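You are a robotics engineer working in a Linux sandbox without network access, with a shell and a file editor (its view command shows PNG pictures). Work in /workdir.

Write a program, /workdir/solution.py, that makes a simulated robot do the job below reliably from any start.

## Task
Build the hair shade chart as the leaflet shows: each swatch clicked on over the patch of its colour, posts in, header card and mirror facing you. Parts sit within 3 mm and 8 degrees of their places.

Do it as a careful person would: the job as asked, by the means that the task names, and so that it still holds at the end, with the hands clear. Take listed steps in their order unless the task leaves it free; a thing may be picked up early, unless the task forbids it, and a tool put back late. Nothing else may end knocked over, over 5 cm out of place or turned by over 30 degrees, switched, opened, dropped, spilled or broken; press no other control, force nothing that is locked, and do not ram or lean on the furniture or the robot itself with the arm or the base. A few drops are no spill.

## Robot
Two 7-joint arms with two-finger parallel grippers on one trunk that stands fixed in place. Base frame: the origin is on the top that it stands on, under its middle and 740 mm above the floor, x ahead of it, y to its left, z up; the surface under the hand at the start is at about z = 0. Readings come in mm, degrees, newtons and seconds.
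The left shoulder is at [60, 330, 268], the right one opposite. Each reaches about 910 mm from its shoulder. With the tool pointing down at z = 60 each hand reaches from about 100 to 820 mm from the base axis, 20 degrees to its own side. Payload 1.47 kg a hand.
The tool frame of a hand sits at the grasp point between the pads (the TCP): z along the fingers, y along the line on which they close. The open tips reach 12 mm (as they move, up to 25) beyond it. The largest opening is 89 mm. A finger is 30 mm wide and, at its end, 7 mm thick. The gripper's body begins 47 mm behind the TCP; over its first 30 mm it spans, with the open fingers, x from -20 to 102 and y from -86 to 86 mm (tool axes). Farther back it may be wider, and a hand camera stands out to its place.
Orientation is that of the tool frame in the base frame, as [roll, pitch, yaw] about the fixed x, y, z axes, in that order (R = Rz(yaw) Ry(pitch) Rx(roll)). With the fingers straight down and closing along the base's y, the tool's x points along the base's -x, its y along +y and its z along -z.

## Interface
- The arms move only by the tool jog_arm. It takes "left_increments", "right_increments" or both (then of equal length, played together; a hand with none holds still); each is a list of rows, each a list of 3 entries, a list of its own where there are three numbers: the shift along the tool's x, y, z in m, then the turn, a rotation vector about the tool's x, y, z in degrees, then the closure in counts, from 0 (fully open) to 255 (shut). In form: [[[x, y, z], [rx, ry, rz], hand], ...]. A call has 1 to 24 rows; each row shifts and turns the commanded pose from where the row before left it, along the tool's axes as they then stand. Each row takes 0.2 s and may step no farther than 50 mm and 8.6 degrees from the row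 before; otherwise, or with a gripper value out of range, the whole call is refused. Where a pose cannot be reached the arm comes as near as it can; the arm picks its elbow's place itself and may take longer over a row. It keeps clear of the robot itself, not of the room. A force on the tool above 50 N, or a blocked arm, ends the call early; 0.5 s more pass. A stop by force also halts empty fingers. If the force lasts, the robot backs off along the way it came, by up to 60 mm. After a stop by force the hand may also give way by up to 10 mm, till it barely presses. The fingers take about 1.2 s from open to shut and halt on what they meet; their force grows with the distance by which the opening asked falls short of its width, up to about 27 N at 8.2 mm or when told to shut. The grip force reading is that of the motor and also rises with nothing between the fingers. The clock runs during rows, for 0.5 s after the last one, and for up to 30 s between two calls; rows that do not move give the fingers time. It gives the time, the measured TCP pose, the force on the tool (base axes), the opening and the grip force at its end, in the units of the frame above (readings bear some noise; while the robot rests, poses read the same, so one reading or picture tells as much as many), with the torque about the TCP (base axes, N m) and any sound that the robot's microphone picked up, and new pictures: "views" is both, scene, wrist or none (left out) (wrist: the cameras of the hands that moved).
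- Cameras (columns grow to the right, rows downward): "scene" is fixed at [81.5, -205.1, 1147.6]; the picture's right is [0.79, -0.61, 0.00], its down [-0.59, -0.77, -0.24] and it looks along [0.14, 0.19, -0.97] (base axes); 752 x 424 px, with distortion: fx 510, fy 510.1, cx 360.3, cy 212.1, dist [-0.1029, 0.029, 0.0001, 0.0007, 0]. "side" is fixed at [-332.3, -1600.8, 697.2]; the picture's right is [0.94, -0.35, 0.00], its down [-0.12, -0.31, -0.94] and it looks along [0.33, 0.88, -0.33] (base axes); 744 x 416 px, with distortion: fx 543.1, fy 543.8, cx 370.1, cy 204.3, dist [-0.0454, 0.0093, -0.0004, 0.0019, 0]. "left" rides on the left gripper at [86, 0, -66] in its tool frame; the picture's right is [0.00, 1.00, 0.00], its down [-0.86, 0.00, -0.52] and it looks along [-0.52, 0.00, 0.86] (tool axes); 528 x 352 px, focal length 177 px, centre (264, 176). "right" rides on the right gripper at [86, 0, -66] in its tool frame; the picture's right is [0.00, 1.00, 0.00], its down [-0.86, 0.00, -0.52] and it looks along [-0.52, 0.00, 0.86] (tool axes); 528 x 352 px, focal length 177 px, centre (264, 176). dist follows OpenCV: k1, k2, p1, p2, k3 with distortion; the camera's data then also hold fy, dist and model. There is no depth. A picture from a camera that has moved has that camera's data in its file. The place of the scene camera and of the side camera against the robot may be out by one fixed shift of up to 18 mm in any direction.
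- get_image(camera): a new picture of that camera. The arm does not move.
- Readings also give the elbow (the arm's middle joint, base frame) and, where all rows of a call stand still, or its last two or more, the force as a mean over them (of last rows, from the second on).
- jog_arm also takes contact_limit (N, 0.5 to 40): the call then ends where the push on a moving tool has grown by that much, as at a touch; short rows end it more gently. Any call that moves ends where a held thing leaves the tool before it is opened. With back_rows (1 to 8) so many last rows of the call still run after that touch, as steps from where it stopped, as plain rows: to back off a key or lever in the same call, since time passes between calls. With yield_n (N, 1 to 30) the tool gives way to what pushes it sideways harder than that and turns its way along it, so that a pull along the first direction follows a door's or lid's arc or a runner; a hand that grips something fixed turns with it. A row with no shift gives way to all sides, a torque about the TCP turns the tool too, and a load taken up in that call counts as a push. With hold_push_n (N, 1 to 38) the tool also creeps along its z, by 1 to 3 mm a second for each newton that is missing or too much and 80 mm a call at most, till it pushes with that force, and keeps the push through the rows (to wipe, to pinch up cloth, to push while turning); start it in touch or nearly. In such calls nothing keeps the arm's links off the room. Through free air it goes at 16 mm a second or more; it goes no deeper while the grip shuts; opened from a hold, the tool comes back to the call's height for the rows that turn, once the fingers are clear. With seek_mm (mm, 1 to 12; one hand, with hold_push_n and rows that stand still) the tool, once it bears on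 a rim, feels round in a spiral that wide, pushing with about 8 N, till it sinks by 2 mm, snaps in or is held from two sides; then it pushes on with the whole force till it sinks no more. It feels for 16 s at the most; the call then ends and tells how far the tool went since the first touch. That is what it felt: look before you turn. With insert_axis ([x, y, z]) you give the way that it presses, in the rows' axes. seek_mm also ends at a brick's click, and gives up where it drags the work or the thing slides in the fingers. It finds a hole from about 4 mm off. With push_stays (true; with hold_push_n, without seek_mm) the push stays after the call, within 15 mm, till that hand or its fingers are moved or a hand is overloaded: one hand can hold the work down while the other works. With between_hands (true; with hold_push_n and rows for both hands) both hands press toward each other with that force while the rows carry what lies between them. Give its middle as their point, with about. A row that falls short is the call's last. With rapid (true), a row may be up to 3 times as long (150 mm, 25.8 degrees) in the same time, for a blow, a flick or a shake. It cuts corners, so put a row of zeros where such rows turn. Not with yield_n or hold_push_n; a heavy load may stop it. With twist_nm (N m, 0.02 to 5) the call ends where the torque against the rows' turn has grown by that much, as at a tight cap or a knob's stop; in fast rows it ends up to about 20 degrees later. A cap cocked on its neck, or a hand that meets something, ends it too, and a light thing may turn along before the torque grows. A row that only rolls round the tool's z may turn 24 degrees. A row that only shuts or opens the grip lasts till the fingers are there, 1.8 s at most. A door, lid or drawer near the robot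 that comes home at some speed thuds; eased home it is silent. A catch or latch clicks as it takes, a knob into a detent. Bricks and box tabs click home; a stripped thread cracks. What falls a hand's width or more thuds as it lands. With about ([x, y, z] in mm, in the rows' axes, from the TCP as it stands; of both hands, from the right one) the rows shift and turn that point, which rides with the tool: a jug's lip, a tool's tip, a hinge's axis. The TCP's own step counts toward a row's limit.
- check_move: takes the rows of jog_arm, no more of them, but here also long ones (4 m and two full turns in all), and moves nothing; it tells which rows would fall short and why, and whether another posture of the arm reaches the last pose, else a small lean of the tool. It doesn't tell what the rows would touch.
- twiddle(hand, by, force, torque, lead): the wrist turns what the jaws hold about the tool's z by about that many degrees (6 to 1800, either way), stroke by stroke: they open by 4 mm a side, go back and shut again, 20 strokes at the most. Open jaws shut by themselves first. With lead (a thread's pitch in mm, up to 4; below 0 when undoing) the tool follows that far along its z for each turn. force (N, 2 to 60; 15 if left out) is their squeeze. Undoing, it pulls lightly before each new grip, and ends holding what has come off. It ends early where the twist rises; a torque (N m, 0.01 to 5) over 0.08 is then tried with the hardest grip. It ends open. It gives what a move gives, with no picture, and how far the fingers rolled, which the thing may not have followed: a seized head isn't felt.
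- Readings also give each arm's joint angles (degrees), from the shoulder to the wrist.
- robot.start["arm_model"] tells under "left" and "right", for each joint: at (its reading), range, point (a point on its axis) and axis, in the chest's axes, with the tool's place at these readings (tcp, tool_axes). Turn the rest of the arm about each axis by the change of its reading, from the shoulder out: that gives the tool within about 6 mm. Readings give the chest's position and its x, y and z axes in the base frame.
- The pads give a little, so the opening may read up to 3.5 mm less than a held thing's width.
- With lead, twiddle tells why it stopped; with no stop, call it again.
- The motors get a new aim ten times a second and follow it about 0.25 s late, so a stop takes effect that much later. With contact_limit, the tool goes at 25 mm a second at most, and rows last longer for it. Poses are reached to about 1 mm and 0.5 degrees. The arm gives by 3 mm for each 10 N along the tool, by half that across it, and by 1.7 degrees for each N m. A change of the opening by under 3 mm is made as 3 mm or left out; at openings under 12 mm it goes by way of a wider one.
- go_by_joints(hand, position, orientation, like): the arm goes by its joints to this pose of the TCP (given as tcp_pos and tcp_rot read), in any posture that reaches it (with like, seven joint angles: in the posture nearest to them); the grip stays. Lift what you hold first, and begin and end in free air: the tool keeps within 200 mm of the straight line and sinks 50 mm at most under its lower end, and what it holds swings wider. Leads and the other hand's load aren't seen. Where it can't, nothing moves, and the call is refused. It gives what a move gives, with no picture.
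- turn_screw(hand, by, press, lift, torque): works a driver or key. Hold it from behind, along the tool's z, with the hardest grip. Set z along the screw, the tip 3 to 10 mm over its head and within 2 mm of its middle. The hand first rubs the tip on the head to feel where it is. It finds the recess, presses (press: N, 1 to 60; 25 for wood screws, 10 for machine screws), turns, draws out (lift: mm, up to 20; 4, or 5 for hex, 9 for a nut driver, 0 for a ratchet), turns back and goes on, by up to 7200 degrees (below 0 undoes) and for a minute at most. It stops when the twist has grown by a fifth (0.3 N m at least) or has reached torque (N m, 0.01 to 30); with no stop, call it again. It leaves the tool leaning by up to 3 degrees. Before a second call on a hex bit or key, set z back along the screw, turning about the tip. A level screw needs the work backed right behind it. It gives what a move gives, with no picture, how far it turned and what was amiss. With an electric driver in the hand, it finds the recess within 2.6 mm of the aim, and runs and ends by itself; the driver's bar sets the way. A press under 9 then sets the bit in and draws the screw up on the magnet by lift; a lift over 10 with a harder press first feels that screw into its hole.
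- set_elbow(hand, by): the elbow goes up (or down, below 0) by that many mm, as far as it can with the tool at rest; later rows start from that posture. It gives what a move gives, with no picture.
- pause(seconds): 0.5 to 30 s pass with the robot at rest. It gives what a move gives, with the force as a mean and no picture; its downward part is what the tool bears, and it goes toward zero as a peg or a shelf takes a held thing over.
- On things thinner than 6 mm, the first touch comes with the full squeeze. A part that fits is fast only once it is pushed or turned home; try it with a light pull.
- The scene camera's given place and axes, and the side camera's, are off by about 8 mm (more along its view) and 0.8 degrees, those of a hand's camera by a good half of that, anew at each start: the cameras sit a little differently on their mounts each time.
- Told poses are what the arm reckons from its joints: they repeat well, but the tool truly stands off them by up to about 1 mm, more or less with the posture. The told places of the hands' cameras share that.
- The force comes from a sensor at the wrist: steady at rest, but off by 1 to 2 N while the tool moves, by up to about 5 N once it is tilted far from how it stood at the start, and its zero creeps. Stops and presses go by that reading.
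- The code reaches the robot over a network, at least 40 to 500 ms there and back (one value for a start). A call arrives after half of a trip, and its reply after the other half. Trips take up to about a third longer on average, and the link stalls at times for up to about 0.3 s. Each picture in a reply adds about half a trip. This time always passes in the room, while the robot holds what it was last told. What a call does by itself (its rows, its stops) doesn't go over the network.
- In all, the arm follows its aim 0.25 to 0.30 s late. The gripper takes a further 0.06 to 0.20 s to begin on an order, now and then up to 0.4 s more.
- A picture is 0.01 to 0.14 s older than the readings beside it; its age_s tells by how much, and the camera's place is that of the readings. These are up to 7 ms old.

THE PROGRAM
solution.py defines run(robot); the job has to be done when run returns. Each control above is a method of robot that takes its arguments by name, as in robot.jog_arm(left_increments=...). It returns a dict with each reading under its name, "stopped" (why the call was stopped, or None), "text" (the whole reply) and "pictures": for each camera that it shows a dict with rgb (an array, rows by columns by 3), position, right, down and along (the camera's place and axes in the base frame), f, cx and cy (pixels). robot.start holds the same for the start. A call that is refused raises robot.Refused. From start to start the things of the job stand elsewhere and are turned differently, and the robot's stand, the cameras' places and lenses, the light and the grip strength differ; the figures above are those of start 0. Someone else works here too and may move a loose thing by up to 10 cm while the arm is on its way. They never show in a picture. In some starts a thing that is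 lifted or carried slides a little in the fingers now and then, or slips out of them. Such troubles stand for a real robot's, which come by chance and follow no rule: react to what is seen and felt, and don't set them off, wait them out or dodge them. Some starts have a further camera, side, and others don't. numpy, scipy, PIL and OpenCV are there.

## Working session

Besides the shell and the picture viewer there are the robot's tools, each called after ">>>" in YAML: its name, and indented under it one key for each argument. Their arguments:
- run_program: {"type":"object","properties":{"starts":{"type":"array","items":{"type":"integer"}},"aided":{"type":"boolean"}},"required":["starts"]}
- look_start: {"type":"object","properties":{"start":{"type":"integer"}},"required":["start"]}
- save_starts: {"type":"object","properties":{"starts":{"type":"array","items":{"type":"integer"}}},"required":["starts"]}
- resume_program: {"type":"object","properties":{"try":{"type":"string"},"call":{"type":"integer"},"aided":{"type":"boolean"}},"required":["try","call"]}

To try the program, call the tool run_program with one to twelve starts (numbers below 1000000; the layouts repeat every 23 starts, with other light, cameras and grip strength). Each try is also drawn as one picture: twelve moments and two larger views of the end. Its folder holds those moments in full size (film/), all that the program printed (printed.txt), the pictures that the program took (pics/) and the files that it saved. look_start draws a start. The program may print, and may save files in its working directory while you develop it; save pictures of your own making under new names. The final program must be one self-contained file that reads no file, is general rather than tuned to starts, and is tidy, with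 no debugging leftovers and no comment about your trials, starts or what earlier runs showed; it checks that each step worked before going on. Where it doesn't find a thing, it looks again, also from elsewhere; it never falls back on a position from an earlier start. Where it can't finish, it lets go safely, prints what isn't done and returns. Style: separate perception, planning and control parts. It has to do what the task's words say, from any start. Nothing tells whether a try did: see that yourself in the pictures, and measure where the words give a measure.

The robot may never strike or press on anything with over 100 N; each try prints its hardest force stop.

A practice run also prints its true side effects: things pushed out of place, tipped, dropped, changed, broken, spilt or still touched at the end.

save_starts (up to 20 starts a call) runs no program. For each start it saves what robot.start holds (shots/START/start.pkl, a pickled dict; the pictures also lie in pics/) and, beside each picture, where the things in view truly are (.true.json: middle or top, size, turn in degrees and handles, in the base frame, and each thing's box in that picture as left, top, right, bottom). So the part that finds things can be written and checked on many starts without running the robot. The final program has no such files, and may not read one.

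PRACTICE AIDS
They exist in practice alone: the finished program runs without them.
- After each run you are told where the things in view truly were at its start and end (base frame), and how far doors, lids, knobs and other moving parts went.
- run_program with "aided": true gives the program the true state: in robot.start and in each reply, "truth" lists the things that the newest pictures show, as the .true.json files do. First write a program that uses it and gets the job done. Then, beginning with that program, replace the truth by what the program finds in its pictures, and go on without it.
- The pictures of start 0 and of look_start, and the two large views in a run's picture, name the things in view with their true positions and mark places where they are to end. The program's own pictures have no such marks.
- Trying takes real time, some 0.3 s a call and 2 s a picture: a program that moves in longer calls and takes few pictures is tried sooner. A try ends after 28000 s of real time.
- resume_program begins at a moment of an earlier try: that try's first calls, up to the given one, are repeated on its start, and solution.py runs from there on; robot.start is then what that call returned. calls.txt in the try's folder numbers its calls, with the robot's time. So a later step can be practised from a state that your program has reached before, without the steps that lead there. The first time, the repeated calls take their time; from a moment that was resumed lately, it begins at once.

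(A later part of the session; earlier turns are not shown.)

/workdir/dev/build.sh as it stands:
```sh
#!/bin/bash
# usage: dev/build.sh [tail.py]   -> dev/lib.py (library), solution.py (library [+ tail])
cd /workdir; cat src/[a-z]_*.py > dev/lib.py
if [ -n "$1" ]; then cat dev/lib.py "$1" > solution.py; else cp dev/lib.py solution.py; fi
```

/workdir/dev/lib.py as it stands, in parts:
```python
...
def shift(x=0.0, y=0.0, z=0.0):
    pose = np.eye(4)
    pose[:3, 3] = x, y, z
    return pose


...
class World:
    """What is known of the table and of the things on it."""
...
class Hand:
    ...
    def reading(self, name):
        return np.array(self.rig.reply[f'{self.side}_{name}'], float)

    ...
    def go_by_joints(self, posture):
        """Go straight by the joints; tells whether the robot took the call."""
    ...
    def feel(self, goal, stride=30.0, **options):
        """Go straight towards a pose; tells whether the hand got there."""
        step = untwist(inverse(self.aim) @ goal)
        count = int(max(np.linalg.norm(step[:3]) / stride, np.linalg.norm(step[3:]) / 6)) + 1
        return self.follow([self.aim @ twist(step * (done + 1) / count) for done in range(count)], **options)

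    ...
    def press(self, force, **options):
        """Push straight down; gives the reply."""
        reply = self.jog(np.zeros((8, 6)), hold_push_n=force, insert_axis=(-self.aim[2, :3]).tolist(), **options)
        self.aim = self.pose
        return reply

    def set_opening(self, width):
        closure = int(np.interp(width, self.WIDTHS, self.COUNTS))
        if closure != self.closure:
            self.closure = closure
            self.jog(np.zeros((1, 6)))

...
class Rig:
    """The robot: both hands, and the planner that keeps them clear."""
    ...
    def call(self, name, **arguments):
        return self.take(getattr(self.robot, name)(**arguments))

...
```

>>> resume_program:
  try: "025_start108"
  call: 211

```text
start 108: the program ran to its end; ended at 476 s after 5 calls; force stops 0; side effects: none; picture: runs/026_start108/film.png
truly, at the start (base frame, mm): grooved post middle [358.0, -185.0, 52.0], turned -48.0 degrees; grooved post middle [326.0, -479.0, 52.0], turned -11.0 degrees; header card middle [465.0, 310.0, 47.0], turned -90.0 degrees; small mirror middle [385.0, -400.0, 47.0], turned -41.0 degrees; black hair swatch middle [503.0, -392.0, 9.0], turned 143.0 degrees; brown hair swatch middle [342.0, 211.0, 9.0], turned -46.0 degrees; gold hair swatch middle [278.0, -242.0, 9.0], turned 146.0 degrees; silver hair swatch middle [367.0, 309.0, 9.0], turned -30.0 degrees; purple hair swatch middle [536.0, -535.0, 9.0], turned 55.0 degrees; red hair swatch middle [258.0, 459.0, 9.0], turned 137.0 degrees; orange hair swatch middle [246.0, 199.0, 9.0], turned 102.0 degrees; pink hair swatch middle [130.0, -90.0, 9.0], turned -118.0 degrees; leaflet middle [596.0, -66.0, 133.0], turned -94.0 degrees
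truly, at the end (base frame, mm): grooved post middle [358.0, -185.0, 52.0], turned -48.0 degrees; grooved post middle [326.0, -479.0, 52.0], turned -11.0 degrees; header card middle [465.0, 310.0, 47.0], turned -90.0 degrees; small mirror middle [385.0, -400.0, 47.0], turned -41.0 degrees; black hair swatch middle [350.0, 91.0, 27.0], turned -91.0 degrees; brown hair swatch middle [350.0, 36.0, 27.0], turned -90.0 degrees; gold hair swatch middle [351.0, -18.0, 27.0], turned -90.0 degrees; silver hair swatch middle [351.0, -72.0, 27.0], turned -90.0 degrees; purple hair swatch middle [258.0, 90.0, 28.0], turned -90.0 degrees; red hair swatch middle [258.0, 459.0, 9.0], turned 137.0 degrees; orange hair swatch middle [246.0, 199.0, 9.0], turned 102.0 degrees; pink hair swatch middle [130.0, -90.0, 9.0], turned -118.0 degrees; leaflet middle [596.0, -66.0, 133.0], turned -94.0 degrees
[[-175. -116. -175.   -3. -175.  -95. -175.]
 [ 175.  118.  175.  181.  175.  178.  175.]]
start [283.1  89.8  45.7] [ 179.4   -0.2 -179.2] [  56.    18.     5.8  127.7   -2.3   34.  -117.4] [-0.5 -0.1 -0.2] [ 134.  -210.9  531. ] None None
0 [287.8  85.   42.6] [ 179.6   -0.1 -179.4] [  55.5   18.2    5.6  128.1   -2.6   33.5 -117.6] [-5.1  5.8  3.5] [ 135.9 -210.9  530. ] None None
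1 [288.7  84.8  44.6] [ 179.6   -0.2 -179.5] [  55.3   17.9    5.7  128.    -2.5   33.9 -117.8] [-2.2  9.5 -5. ] [ 135.  -211.9  530.9] None None
2 [289.9  84.   53.4] [ 179.6   -0.1 -179.7] [  55.2   16.7    5.7  127.9   -2.4   35.1 -117.7] [-1.5  5.   0.4] [ 132.1 -217.2  534. ] None pop
3 [290.8  81.1  58.1] [ 179.8   -0.1 -179.9] [  55.    15.9    5.7  128.    -2.4   36.1 -117.8] [-0.4  1.5  1.4] [ 130.9 -220.   534.9] None None
up [290.7  81.2 132.4] [ 179.9   -0.1 -179.8] [  53.8    7.4    7.   124.9   -1.1   47.8 -118.7] [ 0.1 -0.1  0.1] [ 108.1 -254.1  552.1] None None
```

View /workdir/v/drops.png

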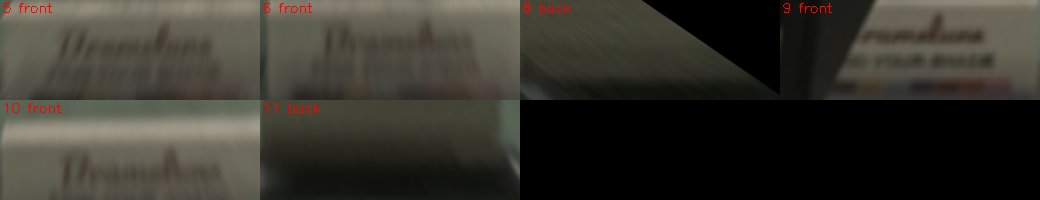

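```bash
cd /workdir && cat > /tmp/tail.py <<'EOF'


def run(robot):
    np.set_printoptions(suppress=True, precision=1, linewidth=200)
    world = World(); rig = Rig(robot, world); hand = list(rig.hands.values())[1]; hand.closure = 255
    def show(tag):
        r = rig.reply; print(tag, hand.reading('tcp_pos'), hand.reading('tcp_rot'), hand.reading('force'), r.get('stopped'), r.get('heard'))
    show('start')
    r = hand.press(24, seek_mm=4); print(re.sub(r'(left|chest).*\n', '', r['text'])); show('seek')
    rig.call('pause', seconds=1); show('pause')
    print(hand.go_by_joints(hand.arm.posture)); show('sync')
    hand.press(24); show('press')
    rig.call('pause', seconds=1); show('pause')
    print(hand.go_by_joints(hand.arm.posture)); show('sync')
    hand.set_opening(34); show('open')
    for i in range(2):
        hand.feel(shift(z=6) @ hand.aim); show(i)
    hand.feel(shift(z=75) @ hand.aim); show('up')
import re
EOF
dev/build.sh /tmp/tail.py
```

```text
(no output)
```

>>> resume_program:
  try: "025_start108"
  call: 208

```text
start 108: the program ran to its end; ended at 468 s after 10 calls; force stops 0; side effects: none; picture: runs/027_start108/film.png
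truly, at the start (base frame, mm): grooved post middle [358.0, -185.0, 52.0], turned -48.0 degrees; grooved post middle [326.0, -479.0, 52.0], turned -11.0 degrees; header card middle [465.0, 310.0, 47.0], turned -90.0 degrees; small mirror middle [385.0, -400.0, 47.0], turned -41.0 degrees; black hair swatch middle [503.0, -392.0, 9.0], turned 143.0 degrees; brown hair swatch middle [342.0, 211.0, 9.0], turned -46.0 degrees; gold hair swatch middle [278.0, -242.0, 9.0], turned 146.0 degrees; silver hair swatch middle [367.0, 309.0, 9.0], turned -30.0 degrees; purple hair swatch middle [536.0, -535.0, 9.0], turned 55.0 degrees; red hair swatch middle [258.0, 459.0, 9.0], turned 137.0 degrees; orange hair swatch middle [246.0, 199.0, 9.0], turned 102.0 degrees; pink hair swatch middle [130.0, -90.0, 9.0], turned -118.0 degrees; leaflet middle [596.0, -66.0, 133.0], turned -94.0 degrees
truly, at the end (base frame, mm): grooved post middle [358.0, -185.0, 52.0], turned -48.0 degrees; grooved post middle [326.0, -479.0, 52.0], turned -11.0 degrees; header card middle [465.0, 310.0, 47.0], turned -90.0 degrees; small mirror middle [385.0, -400.0, 47.0], turned -41.0 degrees; black hair swatch middle [350.0, 91.0, 27.0], turned -91.0 degrees; brown hair swatch middle [350.0, 36.0, 27.0], turned -90.0 degrees; gold hair swatch middle [351.0, -18.0, 27.0], turned -90.0 degrees; silver hair swatch middle [351.0, -72.0, 27.0], turned -90.0 degrees; purple hair swatch middle [258.0, 90.0, 27.0], turned -90.0 degrees; red hair swatch middle [258.0, 459.0, 9.0], turned 137.0 degrees; orange hair swatch middle [246.0, 199.0, 9.0], turned 102.0 degrees; pink hair swatch middle [130.0, -90.0, 9.0], turned -118.0 degrees; leaflet middle [596.0, -66.0, 133.0], turned -94.0 degrees
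start [282.6  89.4  56.3] [-179.8   -0.2  179.9] [-0.1 -0.5  0.1] None None
clock: 456.3
right_tcp_pos: [282.4, 89.9, 46.3]
right_tcp_rot: [179.3, 0.4, -180.0]
right_force: [-0.6, -0.3, 0.8]
right_mean force: [-0.53, -0.86, 7.43]
right_wrist_torque: [-0.02, -0.01, -0.03]
right_gripper_width: 26.0
right_grip_force: 24.4
right_joint angles: [58.3, 17.7, 3.8, 128.1, -2.1, 33.5, -116.4]
right_elbow: [129.9, -209.9, 531.0]
right joints allow a turn about the tool's z of: [330.0, -100.0]
the right tool went since the first touch: [-0.4, -0.6, -1.3]
heard: snap
stopped in row 8 (right hand): it sank and bears again, or is held from two sides; the commanded pose is now the measured one
seek [282.4  89.9  46.3] [ 179.3    0.4 -180. ] [-0.6 -0.3  0.8] stopped in row 8 (right hand): it sank and bears again, or is held from two sides; the commanded pose is now the measured one snap
pause [282.4  89.9  46.3] [ 179.3    0.4 -180. ] [-0.5 -0.2  0.2] None None
True
sync [282.4  89.9  46.3] [ 179.3    0.4 -180. ] [ 2.   0.7 -0.3] None None
press [282.4  90.   46.1] [179.5   0.4 180. ] [ -3.8 -10.8  23.9] None None
pause [282.3  90.   46.1] [179.5   0.4 180. ] [ -4.1 -10.9  24.2] None None
True
sync [282.3  89.9  46.1] [179.4   0.4 180. ] [0.3 0.2 0.4] None None
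open [282.3  89.9  46.1] [179.4   0.4 180. ] [-0.3 -0.3  0.2] None None
0 [282.3  90.4  51.6] [179.4   0.4 180. ] [-0.2 -0.3 -0.2] None None
1 [282.2  90.4  57.9] [179.4   0.4 180. ] [-0.1  0.2 -0.3] None None
up [282.3  90.4 133.8] [179.3   0.4 180. ] [-0.4  0.2  0.2] None None
```

```bash
cd /workdir && ls src dev && wc -l src/*.py && cat dev/build.sh && cat src/a_head.py src/b_shapes.py
```

```text
dev:
ba.py
base0.py
board.pkl
brief.sh
build.sh
cal0.pkl
cases.py
ed.py
ex.py
ex2.py
exbase.py
fake.py
fallen.pkl
geo.py
judge.py
kin0.py
lib.py
m_arm.py
m_board.py
m_board2.py
m_mast.py
m_parts.py
m_parts2.py
m_parts3.py
sheet.py
show.py
src_bak1
src_bak2
src_bak3
story.sh
t1.py
t2.py
t3.py
t4.py
t_fallen.py
t_map.py
t_moves.py
t_none.py
t_plan.py
t_plan2.py
t_probe.py
t_recover.py
t_self.py
t_self2.py
t_table.py
t_wedge.py
tail_drop.py
tail_log.py
tail_slip.py
tail_survey.py
tail_x.py
tlib.py

src:
a_head.py
b_shapes.py
c_picture.py
c_search.py
d_world.py
d_xfind.py
e_planning.py
f_planner.py
g_grips.py
h_control.py
i_lookout.py
j_job.py
   172 src/a_head.py
    97 src/b_shapes.py
   151 src/c_picture.py
   141 src/c_search.py
    99 src/d_world.py
   185 src/d_xfind.py
   110 src/e_planning.py
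   157 src/f_planner.py
   278 src/g_grips.py
   151 src/h_control.py
   201 src/i_lookout.py
   289 src/j_job.py
  2031 total
#!/bin/bash
# usage: dev/build.sh [tail.py]   -> dev/lib.py (library), solution.py (library [+ tail])
cd /workdir; cat src/[a-z]_*.py > dev/lib.py
if [ -n "$1" ]; then cat dev/lib.py "$1" > solution.py; else cp dev/lib.py solution.py; fi
"""Assemble the hair shade chart with a two-armed robot.

The order is the leaflet's: back row of swatches, front row, the two posts, the
header card, the mirror.  The file has five parts: geometry, shapes, perception,
planning and control, with the job itself at the end.

Lengths are in mm and angles in degrees.  A pose is a 4 x 4 matrix.  The frames
of the board and of its parts have x to the right, y to the back and z up, with
the origin on the underside.
"""
from contextlib import suppress
from dataclasses import dataclass, replace
from operator import itemgetter

import cv2
import numpy as np
from scipy.optimize import linear_sum_assignment
from scipy.sparse.csgraph import dijkstra
from scipy.spatial import ConvexHull
from scipy.spatial.distance import cdist
from scipy.spatial.transform import Rotation

# =============================================================================
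# Geometry
# =============================================================================


def shift(x=0.0, y=0.0, z=0.0):
    pose = np.eye(4)
    pose[:3, 3] = x, y, z
    return pose


def twist(step):
    """The pose for a shift (first three) and a rotation vector (last three)."""
    pose = shift(*step[:3])
    pose[:3, :3] = cv2.Rodrigues(np.radians(np.array(step[3:], float)))[0]
    return pose


def untwist(pose):
    return np.r_[pose[:3, 3], Rotation.from_matrix(pose[:3, :3]).as_rotvec(degrees=True)]


def turn(x=0.0, y=0.0, z=0.0):
    return twist([0, 0, 0, x, y, z])


def flat(x, y, yaw):
    return twist([x, y, 0, 0, 0, yaw])


def inverse(pose):
    back = np.eye(4)
    back[:3, :3] = pose[:3, :3].T
    back[:3, 3] = -pose[:3, :3].T @ pose[:3, 3]
    return back


def carry(pose, points):
    return np.asarray(points, float) @ pose[:3, :3].T + pose[:3, 3]


def heading(pose):
    return np.degrees(np.arctan2(pose[1, 0], pose[0, 0]))


def apart(first, second):
    """Distance and angle between two poses."""
    step = untwist(inverse(first) @ second)
    return np.linalg.norm(step[:3]), np.linalg.norm(step[3:])


def alike(first, second, distance, angle):
    return bool(np.less(apart(first, second), (distance, angle)).all())


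def unit(vectors):
    return vectors / (np.linalg.norm(vectors, axis=-1, keepdims=True) + 1e-12)


def grid(*axes):
    """All combinations of the axes' values, one in each row."""
    return np.stack(np.meshgrid(*axes, indexing='ij'), -1).reshape(-1, len(axes)).astype(float)


def circle(radius, count):
    angles = np.linspace(0, 2 * np.pi, count, endpoint=False)
    return radius * np.c_[np.cos(angles), np.sin(angles)]


def block(xs, ys, zs):
    """Corners of a box; a single number stands for a size about zero."""
    return grid(*[(-side / 2, side / 2) if np.isscalar(side) else side for side in (xs, ys, zs)])


class Piece:
    """A convex body.

    Its edges show in a picture as 'outline' (against the background only), as
    'creases' (wherever they face the camera), as 'top' (those of the upper
    face), as 'bottom' (those of the lower face, from below) or not at all (None).
    """

    def __init__(self, corners, shows='outline'):
        self.corners, self.shows = np.asarray(corners, float), shows
        self.low, self.high = self.corners.min(0), self.corners.max(0)
        hull = ConvexHull(self.corners)
        self.planes = hull.equations[np.unique(hull.equations.round(5) + 0.0, axis=0, return_index=True)[1]]
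        self.edges = []
        for face, neighbours in enumerate(hull.neighbors):
            for opposite, other in enumerate(neighbours):
                normals = hull.equations[[face, other], :3]
                if face < other and normals[0] @ normals[1] < 0.9999:
                    self.edges.append((self.corners[np.delete(hull.simplices[face], opposite)], normals))

    def entry(self, origin, rays):
        """How far along each ray it enters the piece; infinite for a miss."""
        slope = rays @ self.planes[:, :3].T
        reach = -(self.planes[:, :3] @ origin + self.planes[:, 3]) / np.where(slope == 0, 1e-12, slope)
        enters = np.where(slope < 0, reach, 0).max(-1)
        leaves = np.where(slope >= 0, reach, np.inf).min(-1)
        return np.where(enters < leaves, enters, np.inf)

    def gap(self, points):
        """The distance of points from the piece: exact for a box, else a lower bound."""
        by_faces = (points @ self.planes[:, :3].T + self.planes[:, 3]).max(-1)
        by_box = np.linalg.norm(points - points.clip(self.low, self.high), axis=-1)
        return np.where(by_faces > 0, np.maximum(by_faces, by_box), by_faces)


class Solid:
    """A rigid shape made of convex pieces, with sample points along its edges."""

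    def __init__(self, *pieces, spacing=2.0):
        self.pieces = pieces
        self.corners = np.concatenate([piece.corners for piece in pieces])
        self.low, self.high = self.corners.min(0), self.corners.max(0)
        self.middle = (self.low + self.high) / 2
        self.radius = np.linalg.norm(self.corners - self.middle, axis=1).max()
        samples = []
        for piece in pieces:
            for (start, end), normals in piece.edges if piece.shows else ():
                length = np.linalg.norm(end - start)
                if piece.shows == 'bottom':
                    normals = normals[normals[:, 2] < -0.99].repeat(2, 0)
                if length < 2 or not len(normals) or (piece.shows == 'top' and normals[:, 2].max() < 0.99):
                    continue
                count = max(1, int(length / spacing) - 1)
                for share in np.arange(1, count + 1) / (count + 1):
                    samples.append(np.r_[start + share * (end - start), (end - start) / length,
                                         normals.ravel(), piece.shows == 'outline'])
        self.samples = np.array(samples).reshape(-1, 13)

    def entry(self, origin, rays):
        return np.min([piece.entry(origin, rays) for piece in self.pieces], 0)

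    def gap(self, points):
        return np.min([piece.gap(points) for piece in self.pieces], 0)

    def seen_edges(self, eye):
        """Points and directions of the edges that show from a place in the solid's frame."""
        points, along = self.samples[:, :3], self.samples[:, 3:6]
        first, second, outline = self.samples[:, 6:9], self.samples[:, 9:12], self.samples[:, 12] > 0
        sight = unit(eye - points)
        front = np.stack([(first * sight).sum(1), (second * sight).sum(1)])
        shown = (front.max(0) > 0.05) & (~outline | (front.min(0) < 0))
        points, along, outline = points[shown], along[shown], outline[shown]
        beside = points + np.where(outline, 1.0, 0.2)[:, None] * unit(first + second)[shown]
        depth = self.entry(eye, beside - eye)
        free = np.where(outline, np.isinf(depth), depth > 0.995)
        return points[free], along[free]


# =============================================================================
# Shapes
# =============================================================================

BOARD_TOP = 18.0
SOCKET_FLOOR = 6.0
PEG_HEIGHT = 8.0
PEGS = [(x, y) for y in (38, -54) for x in (-100, -46, 8, 62)]  # back row first, left to right
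PATCHES = [(x, y - 30) for x, y in PEGS]
POST_SOCKETS = [(-112, 100), (112, 100)]
MIRROR_SOCKET = (113.3, -27)
POST_HEIGHT = 104.0
GROOVE_FLOOR = 35.5
CARD_SEAT = shift(0, POST_SOCKETS[0][1], SOCKET_FLOOR + GROOVE_FLOOR)  # on the board
CARD_SLOT = shift(z=4)  # in the rack
DISC = shift(0, 9.7, 67) @ turn(x=-28)  # the mirror's disc in the mirror's frame


def mark(centre, width, depth, level):
    """A rectangle drawn on a level face."""
    return Piece(block(width, depth, (level - 1, level + 0.05)) + [*centre, 0], 'top')


def hair():
    sections = ((-13, 8, 4), (-30, 11.5, 6), (-43, 10, 5), (-58, 5.5, 3))
    return Piece([(x * wide, y, 8 + z * high) for y, wide, high in sections for x, z in circle(1, 8)], None)


def disc():
    return Piece(carry(DISC, [(x, y, z) for y in (-3, 3) for x, z in circle(29, 36)]))


SWATCH = Solid(Piece(block(26, 26, (0, 18)), 'creases'), mark((0, 0), 21.6, 21.6, 18),
               Piece(block(26, (-62, -13), (0, 3)), 'top'), hair(),
               Piece(block(26, (-62, -13), (0, 1)), 'bottom'), Piece(block(8.4, 14.4, (-0.05, 1)), 'bottom'))
FOOT = Piece(block(29.6, 29.6, (0, 12)), 'creases')
POST = Solid(FOOT, Piece(block(20, (-8, -3), (10, POST_HEIGHT))),
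             Piece(block(20, (3, 8), (10, POST_HEIGHT))), Piece(block(6, 7, (10, POST_HEIGHT)), None))
MIRROR = Solid(FOOT, Piece(block(14, 9, (10, 45))), disc())
CARD = Solid(Piece(block(216, 5, (0, 85)), 'creases'), spacing=4)
RACK = Solid(Piece(block(232, 28, (0, 16))), Piece(block(276, 24, (0, 2))), spacing=4)
LEAFLET = Solid(Piece([(x, y, z) for x in (-210, 210) for y, z in ((0, 5.5), (150, 265), (3, 0), (153, 262))]),
                Piece([(x, y, z) for x in (-210, 210) for y, z in ((10, 0), (150, 250), (193, 0))], None), spacing=8)
SLAB, EARS = Piece(block(276, 250, (0, BOARD_TOP)), 'top'), Piece(block(320, 24, (0, 3)), None)
BOARD = Solid(SLAB, EARS, *[mark(patch, 42, 22, BOARD_TOP) for patch in PATCHES],
              *[mark(socket, 33, 33, BOARD_TOP) for socket in POST_SOCKETS + [MIRROR_SOCKET]],
              *[Piece(block(8, 14, (BOARD_TOP, BOARD_TOP + PEG_HEIGHT)) + [*peg, 0], None) for peg in PEGS],
              spacing=4)
PART_COUNTS = {SWATCH: len(PEGS), POST: len(POST_SOCKETS), MIRROR: 1}

# The right arm stretched upright, from its foot: link, two ends and radius of each capsule.
ARM_CAPSULES = (
    (0, (0, 0, 0), (0, 0, 0), 64), (0, (-70, 0, 20), (-70, 0, 20), 25), (0, (0, 0, 50), (0, 0, 210), 50),
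    (1, (0, -5, 268), (0, -5, 268), 52),
    (2, (0, 72, 268), (0, 60, 340), 50), (2, (0, 35, 380), (0, 0, 430), 50),
    (3, (15, 0, 470), (52, 30, 561), 52),
    (4, (52, -15, 561), (52, -60, 561), 55), (4, (0, -55, 630), (-25, 0, 700), 46),
    (5, (-25, 0, 750), (-25, -50, 850), 42), (5, (-25, -50, 903), (-25, -50, 903), 42),
    (6, (-25, 10, 903), (-105, 0, 900), 45), (6, (-101, 0, 945), (-101, 0, 980), 42))
# The camera mast between the arms: foot, bracket, pole and head.
MAST_CAPSULES = (((0, 0, 15), (0, 0, 15), 48), ((-110, 0, 85), (25, 0, 80), 33),
                 ((-20, 0, 120), (-165, 0, 700), 30), ((-140, 0, 760), (-150, 0, 880), 80))


def beads(start, end, radius):
    """Spheres (x, y, z, radius) that fill a capsule."""
    count = int(np.ceil(np.linalg.norm(np.subtract(end, start)) / max(radius, 6))) + 1
    return np.c_[np.linspace(start, end, count), np.full(count, radius)]


def finger_tip(opening):
    """How far the fingers reach beyond the TCP."""
    return np.interp(opening, (0, 16, 26, 37, 54, 72, 89), (24.5, 25.5, 25.4, 24.7, 22.5, 18.4, 12.7))


def hand_spheres(opening):
    """Spheres (x, y, z, radius) that fill the hand, in the tool frame."""
    tip, half, knuckle = finger_tip(opening), opening / 2, 52 + 0.26 * opening
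    side = [beads((-15, y, tip - 1), (15, y, tip - 1), 1) for y in (half + 1, half + 6)]
    side += [beads((x, half + 3.5, tip - 6), (x, half + 3.5, tip - 14), 3.5) for x in (-12.5, 0, 12.5)]
    side += [beads((x, half + 5.5, tip - 22), (x, half + 5.5, tip - 44), 5.5) for x in (-10.5, 10.5)]
    side += [beads((0, half + 14, tip - 46), (0, knuckle, tip - 77), 12),
             beads((0, knuckle - 6, tip - 90), (0, 40, -100), 12),
             np.array([(0, 30, -69, 24), (0, 22, -105, 32)])]
    side = np.concatenate(side)
    middle = [(0, 0, -69, 24), (0, 0, -140, 44), (-42, 0, -99, 26), (93, 0, -78, 26), (72, 0, -100, 16), (50, 0, -118, 16)]
    return np.concatenate([side, side * [1, -1, 1, 1], middle])


def hand_pieces(opening):
    """Corners of the convex pieces of the hand that its own camera sees, in the tool frame."""
    tip, half, knuckle = finger_tip(opening), opening / 2, 52 + 0.26 * opening
    side = [block(32, (half, half + 7), (tip - 17, tip)), block(32, (half, half + 12), (tip - 50, tip - 17)),
            np.r_[block(28, (half + 2, half + 24), (tip - 50, tip - 38)), block(28, (14, knuckle + 14), (-70, -58))]]
    return side + [corners * [1, -1, 1] for corners in side] + [block(50, 112, (-80, -45))]
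```

```bash
cd /workdir && cat src/c_picture.py src/c_search.py
```

```text
# =============================================================================
# Perception
# =============================================================================

LOOK_AXES = np.array([(1 / 3, 1, 0), (1 / 3, -1, -1), (1 / 3, 0, 1)], np.float32)


def look_of(rgb):
    """Lightness and two tints (red and blue against green), all as logarithms."""
    return np.log(np.asarray(rgb, np.float32) + 8) @ LOOK_AXES


def blur(image, width):
    """A wide Gaussian blur, done on a smaller copy."""
    small = cv2.resize(image, None, fx=0.25, fy=0.25, interpolation=cv2.INTER_AREA)
    return cv2.resize(cv2.GaussianBlur(small, (0, 0), width / 4), image.shape[1::-1])


def grow(mask, pixels):
    """A mask made wider, or narrower for a negative number."""
    kernel = cv2.getStructuringElement(cv2.MORPH_ELLIPSE, (2 * abs(pixels) + 1,) * 2)
    return (cv2.dilate if pixels > 0 else cv2.erode)(mask.astype(np.uint8), kernel) > 0


def blocked(eye, rays, spheres):
    """Which of the unit rays from an eye meet one of the spheres that lie around it."""
    spheres = spheres[np.linalg.norm(spheres[:, :3] - eye, axis=1) > spheres[:, 3]]
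    offsets = spheres[:, :3] - eye
    return (rays @ offsets.T > np.sqrt((offsets ** 2).sum(1) - spheres[:, 3] ** 2)).any(-1)


class Picture:
    """A picture with its camera, and with the parts of the robot that were in its way."""

    def __init__(self, shot, side, spheres, hand, error):
        self.side, self.spheres, self.hand = side, spheres, hand
        self.lens = np.array([(shot['f'], 0, shot['cx'] - 0.5), (0, shot.get('fy', shot['f']), shot['cy'] - 0.5),
                              (0, 0, 1)])
        self.rgb = np.asarray(shot['rgb'], np.float32)
        if 'dist' in shot:
            self.rgb = cv2.undistort(self.rgb, self.lens, np.array(shot['dist'], float))
        self.size = np.array(self.rgb.shape[1::-1])
        self.look = look_of(cv2.GaussianBlur(self.rgb, (0, 0), 0.7))
        self.told = shift(*shot['position'])
        self.told[:3, :3] = Rotation.from_matrix(np.c_[shot['right'], shot['down'], shot['along']]).as_matrix()
        self.mount(error)

    def mount(self, error):
        """Correct the told place of the camera, and mask the robot."""
        self.pose = self.told @ error
        coarse = blocked(self.eye, unit(self.rays(4)), self.spheres).astype(np.uint8)
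        self.hidden = grow(cv2.resize(coarse, tuple(self.size)), 4) | grow(self.cover(self.hand), 2)
        self.tell_table()

    @property
    def eye(self):
        return self.pose[:3, 3]

    def rays(self, stride):
        """The lines of sight of every so many pixels, in the base frame."""
        columns, rows = [np.arange((stride - 1) / 2, size, stride) for size in self.size]
        pixels = np.dstack([*np.meshgrid(columns, rows), np.ones((len(rows), len(columns)))])
        return pixels @ (self.pose[:3, :3] @ np.linalg.inv(self.lens)).T

    def ground(self, stride):
        """Where those lines meet the table's plane."""
        rays = self.rays(stride)
        return self.eye[:2] - self.eye[2] * rays[..., :2] / np.minimum(rays[..., 2:], -1e-3)

    def pixels(self, seen):
        """Pixels of points that are given in the camera's frame."""
        return seen @ self.lens[:2].T / np.maximum(seen[..., 2:], 1.0)

    def project(self, points):
        return self.pixels(carry(inverse(self.pose), points))

    def sample(self, image, pixels, outside=0.0, method=cv2.INTER_LINEAR):
        """Values of an image at an array (rows, columns, 2) of pixels."""
        return cv2.remap(image, pixels.astype(np.float32), None, method, borderValue=[outside] * 3)

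    def shows(self, pixels, cover=False):
        """Which pixels lie inside the picture, hidden neither by the robot nor by a mask."""
        inside = ((pixels > 3) & (pixels < self.size - 4)).all(-1)
        column, row = np.moveaxis(pixels.clip(0, self.size - 1).round().astype(int), -1, 0)
        return inside & ~(self.hidden | cover)[row, column]

    def cover(self, pieces):
        """The mask of convex pieces that are given by their corners."""
        mask = np.zeros(self.rgb.shape[:2], np.uint8)
        for corners in pieces:
            seen = carry(inverse(self.pose), corners)
            front, behind = seen[seen[:, 2] > 10], seen[seen[:, 2] <= 10]
            if len(front):
                cuts = [near + (front - near) * (10 - near[2]) / (front[:, 2:] - near[2]) for near in behind]
                outline = cv2.convexHull((self.pixels(np.concatenate([front, *cuts])) * 8).astype(np.int32))
                cv2.fillConvexPoly(mask, outline, 1, shift=3)
        return mask > 0

    def silhouette(self, solid, pose):
        return self.cover([carry(pose, piece.corners) for piece in solid.pieces])

    def stand_out(self, bare, region, below, above):
        """Give each pixel a number from 0 (like a surface, of which some bare pixels are known) to 1 (something else).

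        The surface's look is followed through shade and glare over a region.  A
        pixel's look may fall below it or rise above it by so much.
        """
        usual = np.median(self.look[bare], 0)
        for _ in range(3):
            weight = bare.astype(np.float32)
            off = self.look - (blur(self.look * weight[..., None], 16) + 0.05 * usual) / (blur(weight, 16)[..., None] + 0.05)
            distance = np.linalg.norm(off / np.where(off > 0, above, below), axis=-1).astype(np.float32)
            bare = grow(cv2.GaussianBlur(distance, (0, 0), 1.5) < 1.0, -1) & region
        return (distance - 1.1).clip(0, 1)

    def tell_table(self):
        """Find the table, the least red of the large surfaces, and how foreign to it each pixel is."""
        smooth = cv2.GaussianBlur(self.look, (0, 0), 2)
        lit = ~self.hidden & grow(smooth[..., 0] > np.median(smooth[..., 0][~self.hidden]) - 0.9, -3)
        bare = grow(lit & (smooth[..., 1] < np.percentile(smooth[..., 1][lit], 3) + 0.04), -1)
        bare = bare if bare.any() else lit
        self.table = np.median(smooth[bare], 0)
        self.foreign = self.stand_out(bare, ~self.hidden, (0.6, 0.09, 0.08), (0.25, 0.045, 0.08))

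    def likeness(self, colour):
        """How much each pixel looks like a colour that is given against the table's, from 0 to 1."""
        tolerance = np.array([0.7, 0.1, 0.1]) + np.multiply([0, 0.3, 0.3], np.linalg.norm(colour[1:]))
        return np.exp(-(((self.look - self.table - colour) / tolerance) ** 2).sum(-1)).astype(np.float32)

    def unexplained(self, things):
        """How foreign each pixel is to the table, or to the board's top, and where the known things account for that."""
        pieces = [(thing, piece, carry(thing.pose, piece.corners)) for thing in things for piece in thing.solid.pieces]
        covered = grow(self.cover([corners for _, _, corners in pieces]), 2)
        top = self.cover([carry(thing.pose, SLAB.corners[1::2]) for thing, piece, _ in pieces if piece is SLAB])
        marked = self.cover([corners for _, piece, corners in pieces if piece not in (SLAB, EARS)])
        region = grow(top, -2) & ~grow(marked, 2) & ~self.hidden
        if region.sum() < 200:
            return self.foreign, covered
        bare = region & (np.abs(self.look - np.median(self.look[region], 0)) < (0.4, 0.06, 0.06)).all(-1)
        on_board = self.stand_out(bare, region, (0.6, 0.02, 0.06), (0.2, 0.06, 0.025))
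        return np.where(grow(top, -2), on_board, self.foreign), covered & ~region

    def table_points(self):
        """Places on the largest stretches of bare table."""
        bare = grow((self.foreign < 0.2) & ~self.hidden, -4)
        count, labels, stats, _ = cv2.connectedComponentsWithStats(bare.astype(np.uint8))
        areas = stats[:, cv2.CC_STAT_AREA] * (np.arange(count) > 0)
        ground = self.ground(1)[(areas > max(1500, 0.2 * areas.max()))[labels]]
        return ground[np.linalg.norm(ground - self.eye[:2], axis=1) < 1.6 * self.eye[2]]


# ---- fitting a solid's edges ------------------------------------------------

def find_edges(picture, seen, along, reach):
    """For edge points in a camera's frame: their normals, how far along these an edge lies, and its strength."""
    pixels = picture.pixels(seen)
    tangents = unit(picture.pixels(seen + 0.5 * along) - pixels)
    normals = tangents[:, ::-1] * [-1, 1]
    steps = np.arange(-reach - 1, reach + 1.01, 0.25)
    across = pixels[:, None] + steps[:, None] * normals[:, None]
    profiles = sum(picture.sample(picture.rgb, across + aside * tangents[:, None], method=cv2.INTER_CUBIC)
                   for aside in (-0.8, 0, 0.8)) / 3
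    slopes, steps = np.linalg.norm(profiles[:, 6:] - profiles[:, :-6], axis=2), steps[4:-4]
    before, middle, after = slopes[:, :-2], slopes[:, 1:-1], slopes[:, 2:]
    peaks = np.where((middle > before) & (middle >= after), middle, 0)
    best = np.arange(len(seen)), (np.sqrt(peaks) * np.exp(-0.7 * (steps / reach) ** 2)).argmax(1)
    between = (before - after)[best] / np.minimum((before - 2 * middle + after)[best], -1e-6)
    return normals, steps[best[1]] + between.clip(-1, 1) / 8, peaks[best]


def edge_errors(solid, picture, cover, placing, numbers, free, reach):
    """For the edges that show: how they move with the free numbers, how far off they are, and how strong."""
    pose = placing(numbers, picture)
    points, along = solid.seen_edges(inverse(pose)[:3, 3])
    shown = picture.shows(picture.pixels(carry(pose, points)), cover)
    if not shown.any():
        return np.zeros((0, len(free))), [], []
    points, seen = points[shown], carry(pose, points[shown])
    normals, miss, strength = find_edges(picture, seen, along[shown] @ pose[:3, :3].T, reach)
    nudged = [carry(placing(numbers + 0.01 * nudge, picture), points) for nudge in np.eye(len(numbers))[free]]
    return ((picture.pixels(np.array(nudged)) - picture.pixels(seen)) * normals).sum(-1).T / 0.01, miss, strength


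def fit_edges(solid, pictures, placing, spread, reaches, others=(), restarts=0):
    """Fit some numbers so that a solid's edges lie on those in the pictures.

    placing(numbers, picture) is the solid's pose in the picture's camera frame,
    spread tells how far each number may be from zero, and reaches how many pixels
    away edges are sought in each round.  Edges under the other things are left
    out.  Gives the numbers and the share of the edges that were met.
    """
    spread, chance = np.asarray(spread, float), np.random.default_rng(0)
    free = np.flatnonzero(spread)
    stiffness = spread[free] ** -2.0
    covers = [grow(picture.cover([carry(thing.pose, piece.corners) for thing in others for piece in thing.solid.pieces]), 3)
              for picture in pictures]

    def settle(numbers):
        for reach in reaches:
            errors = [edge_errors(solid, picture, cover, placing, numbers, free, reach) for picture, cover in zip(pictures, covers)]
            if sum(len(miss) for _, miss, _ in errors) < 12:
                return numbers, 0.0
            effect, miss, strength = map(np.concatenate, zip(*errors))
            step, clear = np.zeros(len(free)), strength > 9
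            for _ in range(6):
                weights = clear / (1 + ((miss - effect @ step) / max(0.4, reach / 4)) ** 2)
                step = np.linalg.solve(effect.T @ (effect * weights[:, None]) + np.diag(stiffness),
                                       effect.T @ (weights * miss) - stiffness * numbers[free])
            numbers[free] += step
        return numbers, (clear & (np.abs(miss - effect @ step) < 0.8)).mean()

    best = settle(np.zeros(len(spread)))
    for _ in range(restarts):
        if best[1] < 0.88:
            best = max(best, settle(chance.normal(best[0] * chance.uniform(0.5, 1), spread)), key=lambda fit: fit[1])
    return best


SLIDING = (8, 8, 0, 0, 0, 8)  # how a thing on a level face may be off: x, y, z and turns about them
ROUGH, FINE = (5, 4, 3, 2, 1.5, 1.5), (2.5, 2, 1.5, 1.5)


def refine(solid, pose, pictures, spread=SLIDING, reaches=ROUGH, frame=None, others=(), restarts=0):
    """A better pose, moved within a frame (else about the solid's middle), and the share of edges met."""
    frame = shift(*carry(pose, solid.middle)) if frame is None else frame
    within = inverse(frame) @ pose
    numbers, met = fit_edges(solid, pictures, lambda numbers, picture: inverse(picture.pose) @ frame @ twist(numbers) @ within,
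                             spread, reaches, others, restarts)
    return frame @ twist(numbers) @ within, met


# ---- searching the table ----------------------------------------------------

class Area:
    """The table, or the part of it around a place, with what the pictures say about the space above it.

    Lines of sight that meet a known thing or miss the table say nothing.
    """

    def __init__(self, world, pictures, known, cell, around=None, colour=None):
        low, high = (world.outline.min(0), world.outline.max(0)) if around is None else (around[:2] - 220, around[:2] + 220)
        self.cell, self.layers = cell, {}
        self.places = np.dstack(np.meshgrid(*[np.arange(start, end, cell) for start, end in zip(low, high)]))
        self.views = []
        for picture in pictures:
            ground = picture.ground(4)
            useful = (world.inside(ground) > 8) & (np.linalg.norm(ground - picture.eye[:2], axis=-1) < 2 * picture.eye[2])
            useful = cv2.resize(useful.astype(np.uint8), tuple(picture.size)) > 0
            foreign, covered = picture.unexplained(known) if colour is None else (picture.likeness(colour), False)
            foreign = cv2.GaussianBlur(foreign, (0, 0), 0.8)
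            useful &= ~picture.hidden & ~(covered & (foreign > 0.1))
            self.views.append((picture, np.dstack([foreign, useful]).astype(np.float32)))

    def at(self, points):
        """For an array of points: how foreign the pictures look on average, and in the picture where they look least so."""
        total, count, least = np.zeros((3, *points.shape[:2]), np.float32)
        least += 2
        for picture, image in self.views:
            foreign, useful = np.moveaxis(picture.sample(image, picture.project(points)), -1, 0)
            useful = useful > 0.9
            total, count = total + foreign * useful, count + useful
            least = np.where(useful, np.minimum(least, foreign), least)
        return (total + 0.03) / (count + 0.1), np.where(count > 0, least, 0.3)

    def layer(self, height):
        if height not in self.layers:
            self.layers[height] = self.at(np.dstack([self.places, np.full(self.places.shape[:2], height)]))
        return self.layers[height]

    def search(self, solid, heights, yaws, count, rest=np.eye(4)):
        """The likeliest poses of a solid that rests on the table: filled inside, bare around."""
        half = int((solid.radius + 6 * self.cell) / self.cell)
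        patch = grid(*[np.arange(-half, half + 1) * self.cell] * 2)[:, ::-1]
        rest = shift(*-carry(rest, solid.middle)[:2]) @ rest
        scores = np.zeros((len(yaws), *self.places.shape[:2]), np.float32)
        for height in heights:
            mean, least = self.layer(height)
            gaps = solid.gap(carry(inverse(rest), np.c_[patch, np.full(len(patch), height)]))
            gaps = gaps.reshape(2 * half + 1, -1).astype(np.float32) / self.cell
            for score, yaw in zip(scores, yaws):
                turned = cv2.warpAffine(gaps, cv2.getRotationMatrix2D((half, half), -yaw, 1), gaps.shape, borderValue=99)
                inside, around = (turned < 0.2).astype(np.float32), ((turned > 1) & (turned < 4)).astype(np.float32)
                score += cv2.filter2D(mean, -1, inside / inside.sum(), borderType=cv2.BORDER_CONSTANT) / len(heights)
                score -= cv2.filter2D(least, -1, around / around.sum(), borderType=cv2.BORDER_REPLICATE) / len(heights)
        found = []
        for _ in range(count):
            turn_index, row, column = np.unravel_index(scores.argmax(), scores.shape)
            found.append((scores[turn_index, row, column], flat(*self.places[row, column], yaws[turn_index]) @ rest))
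            scores[:, np.linalg.norm(self.places - self.places[row, column], axis=-1) < max(22, solid.radius / 2)] = -1
        return found
```

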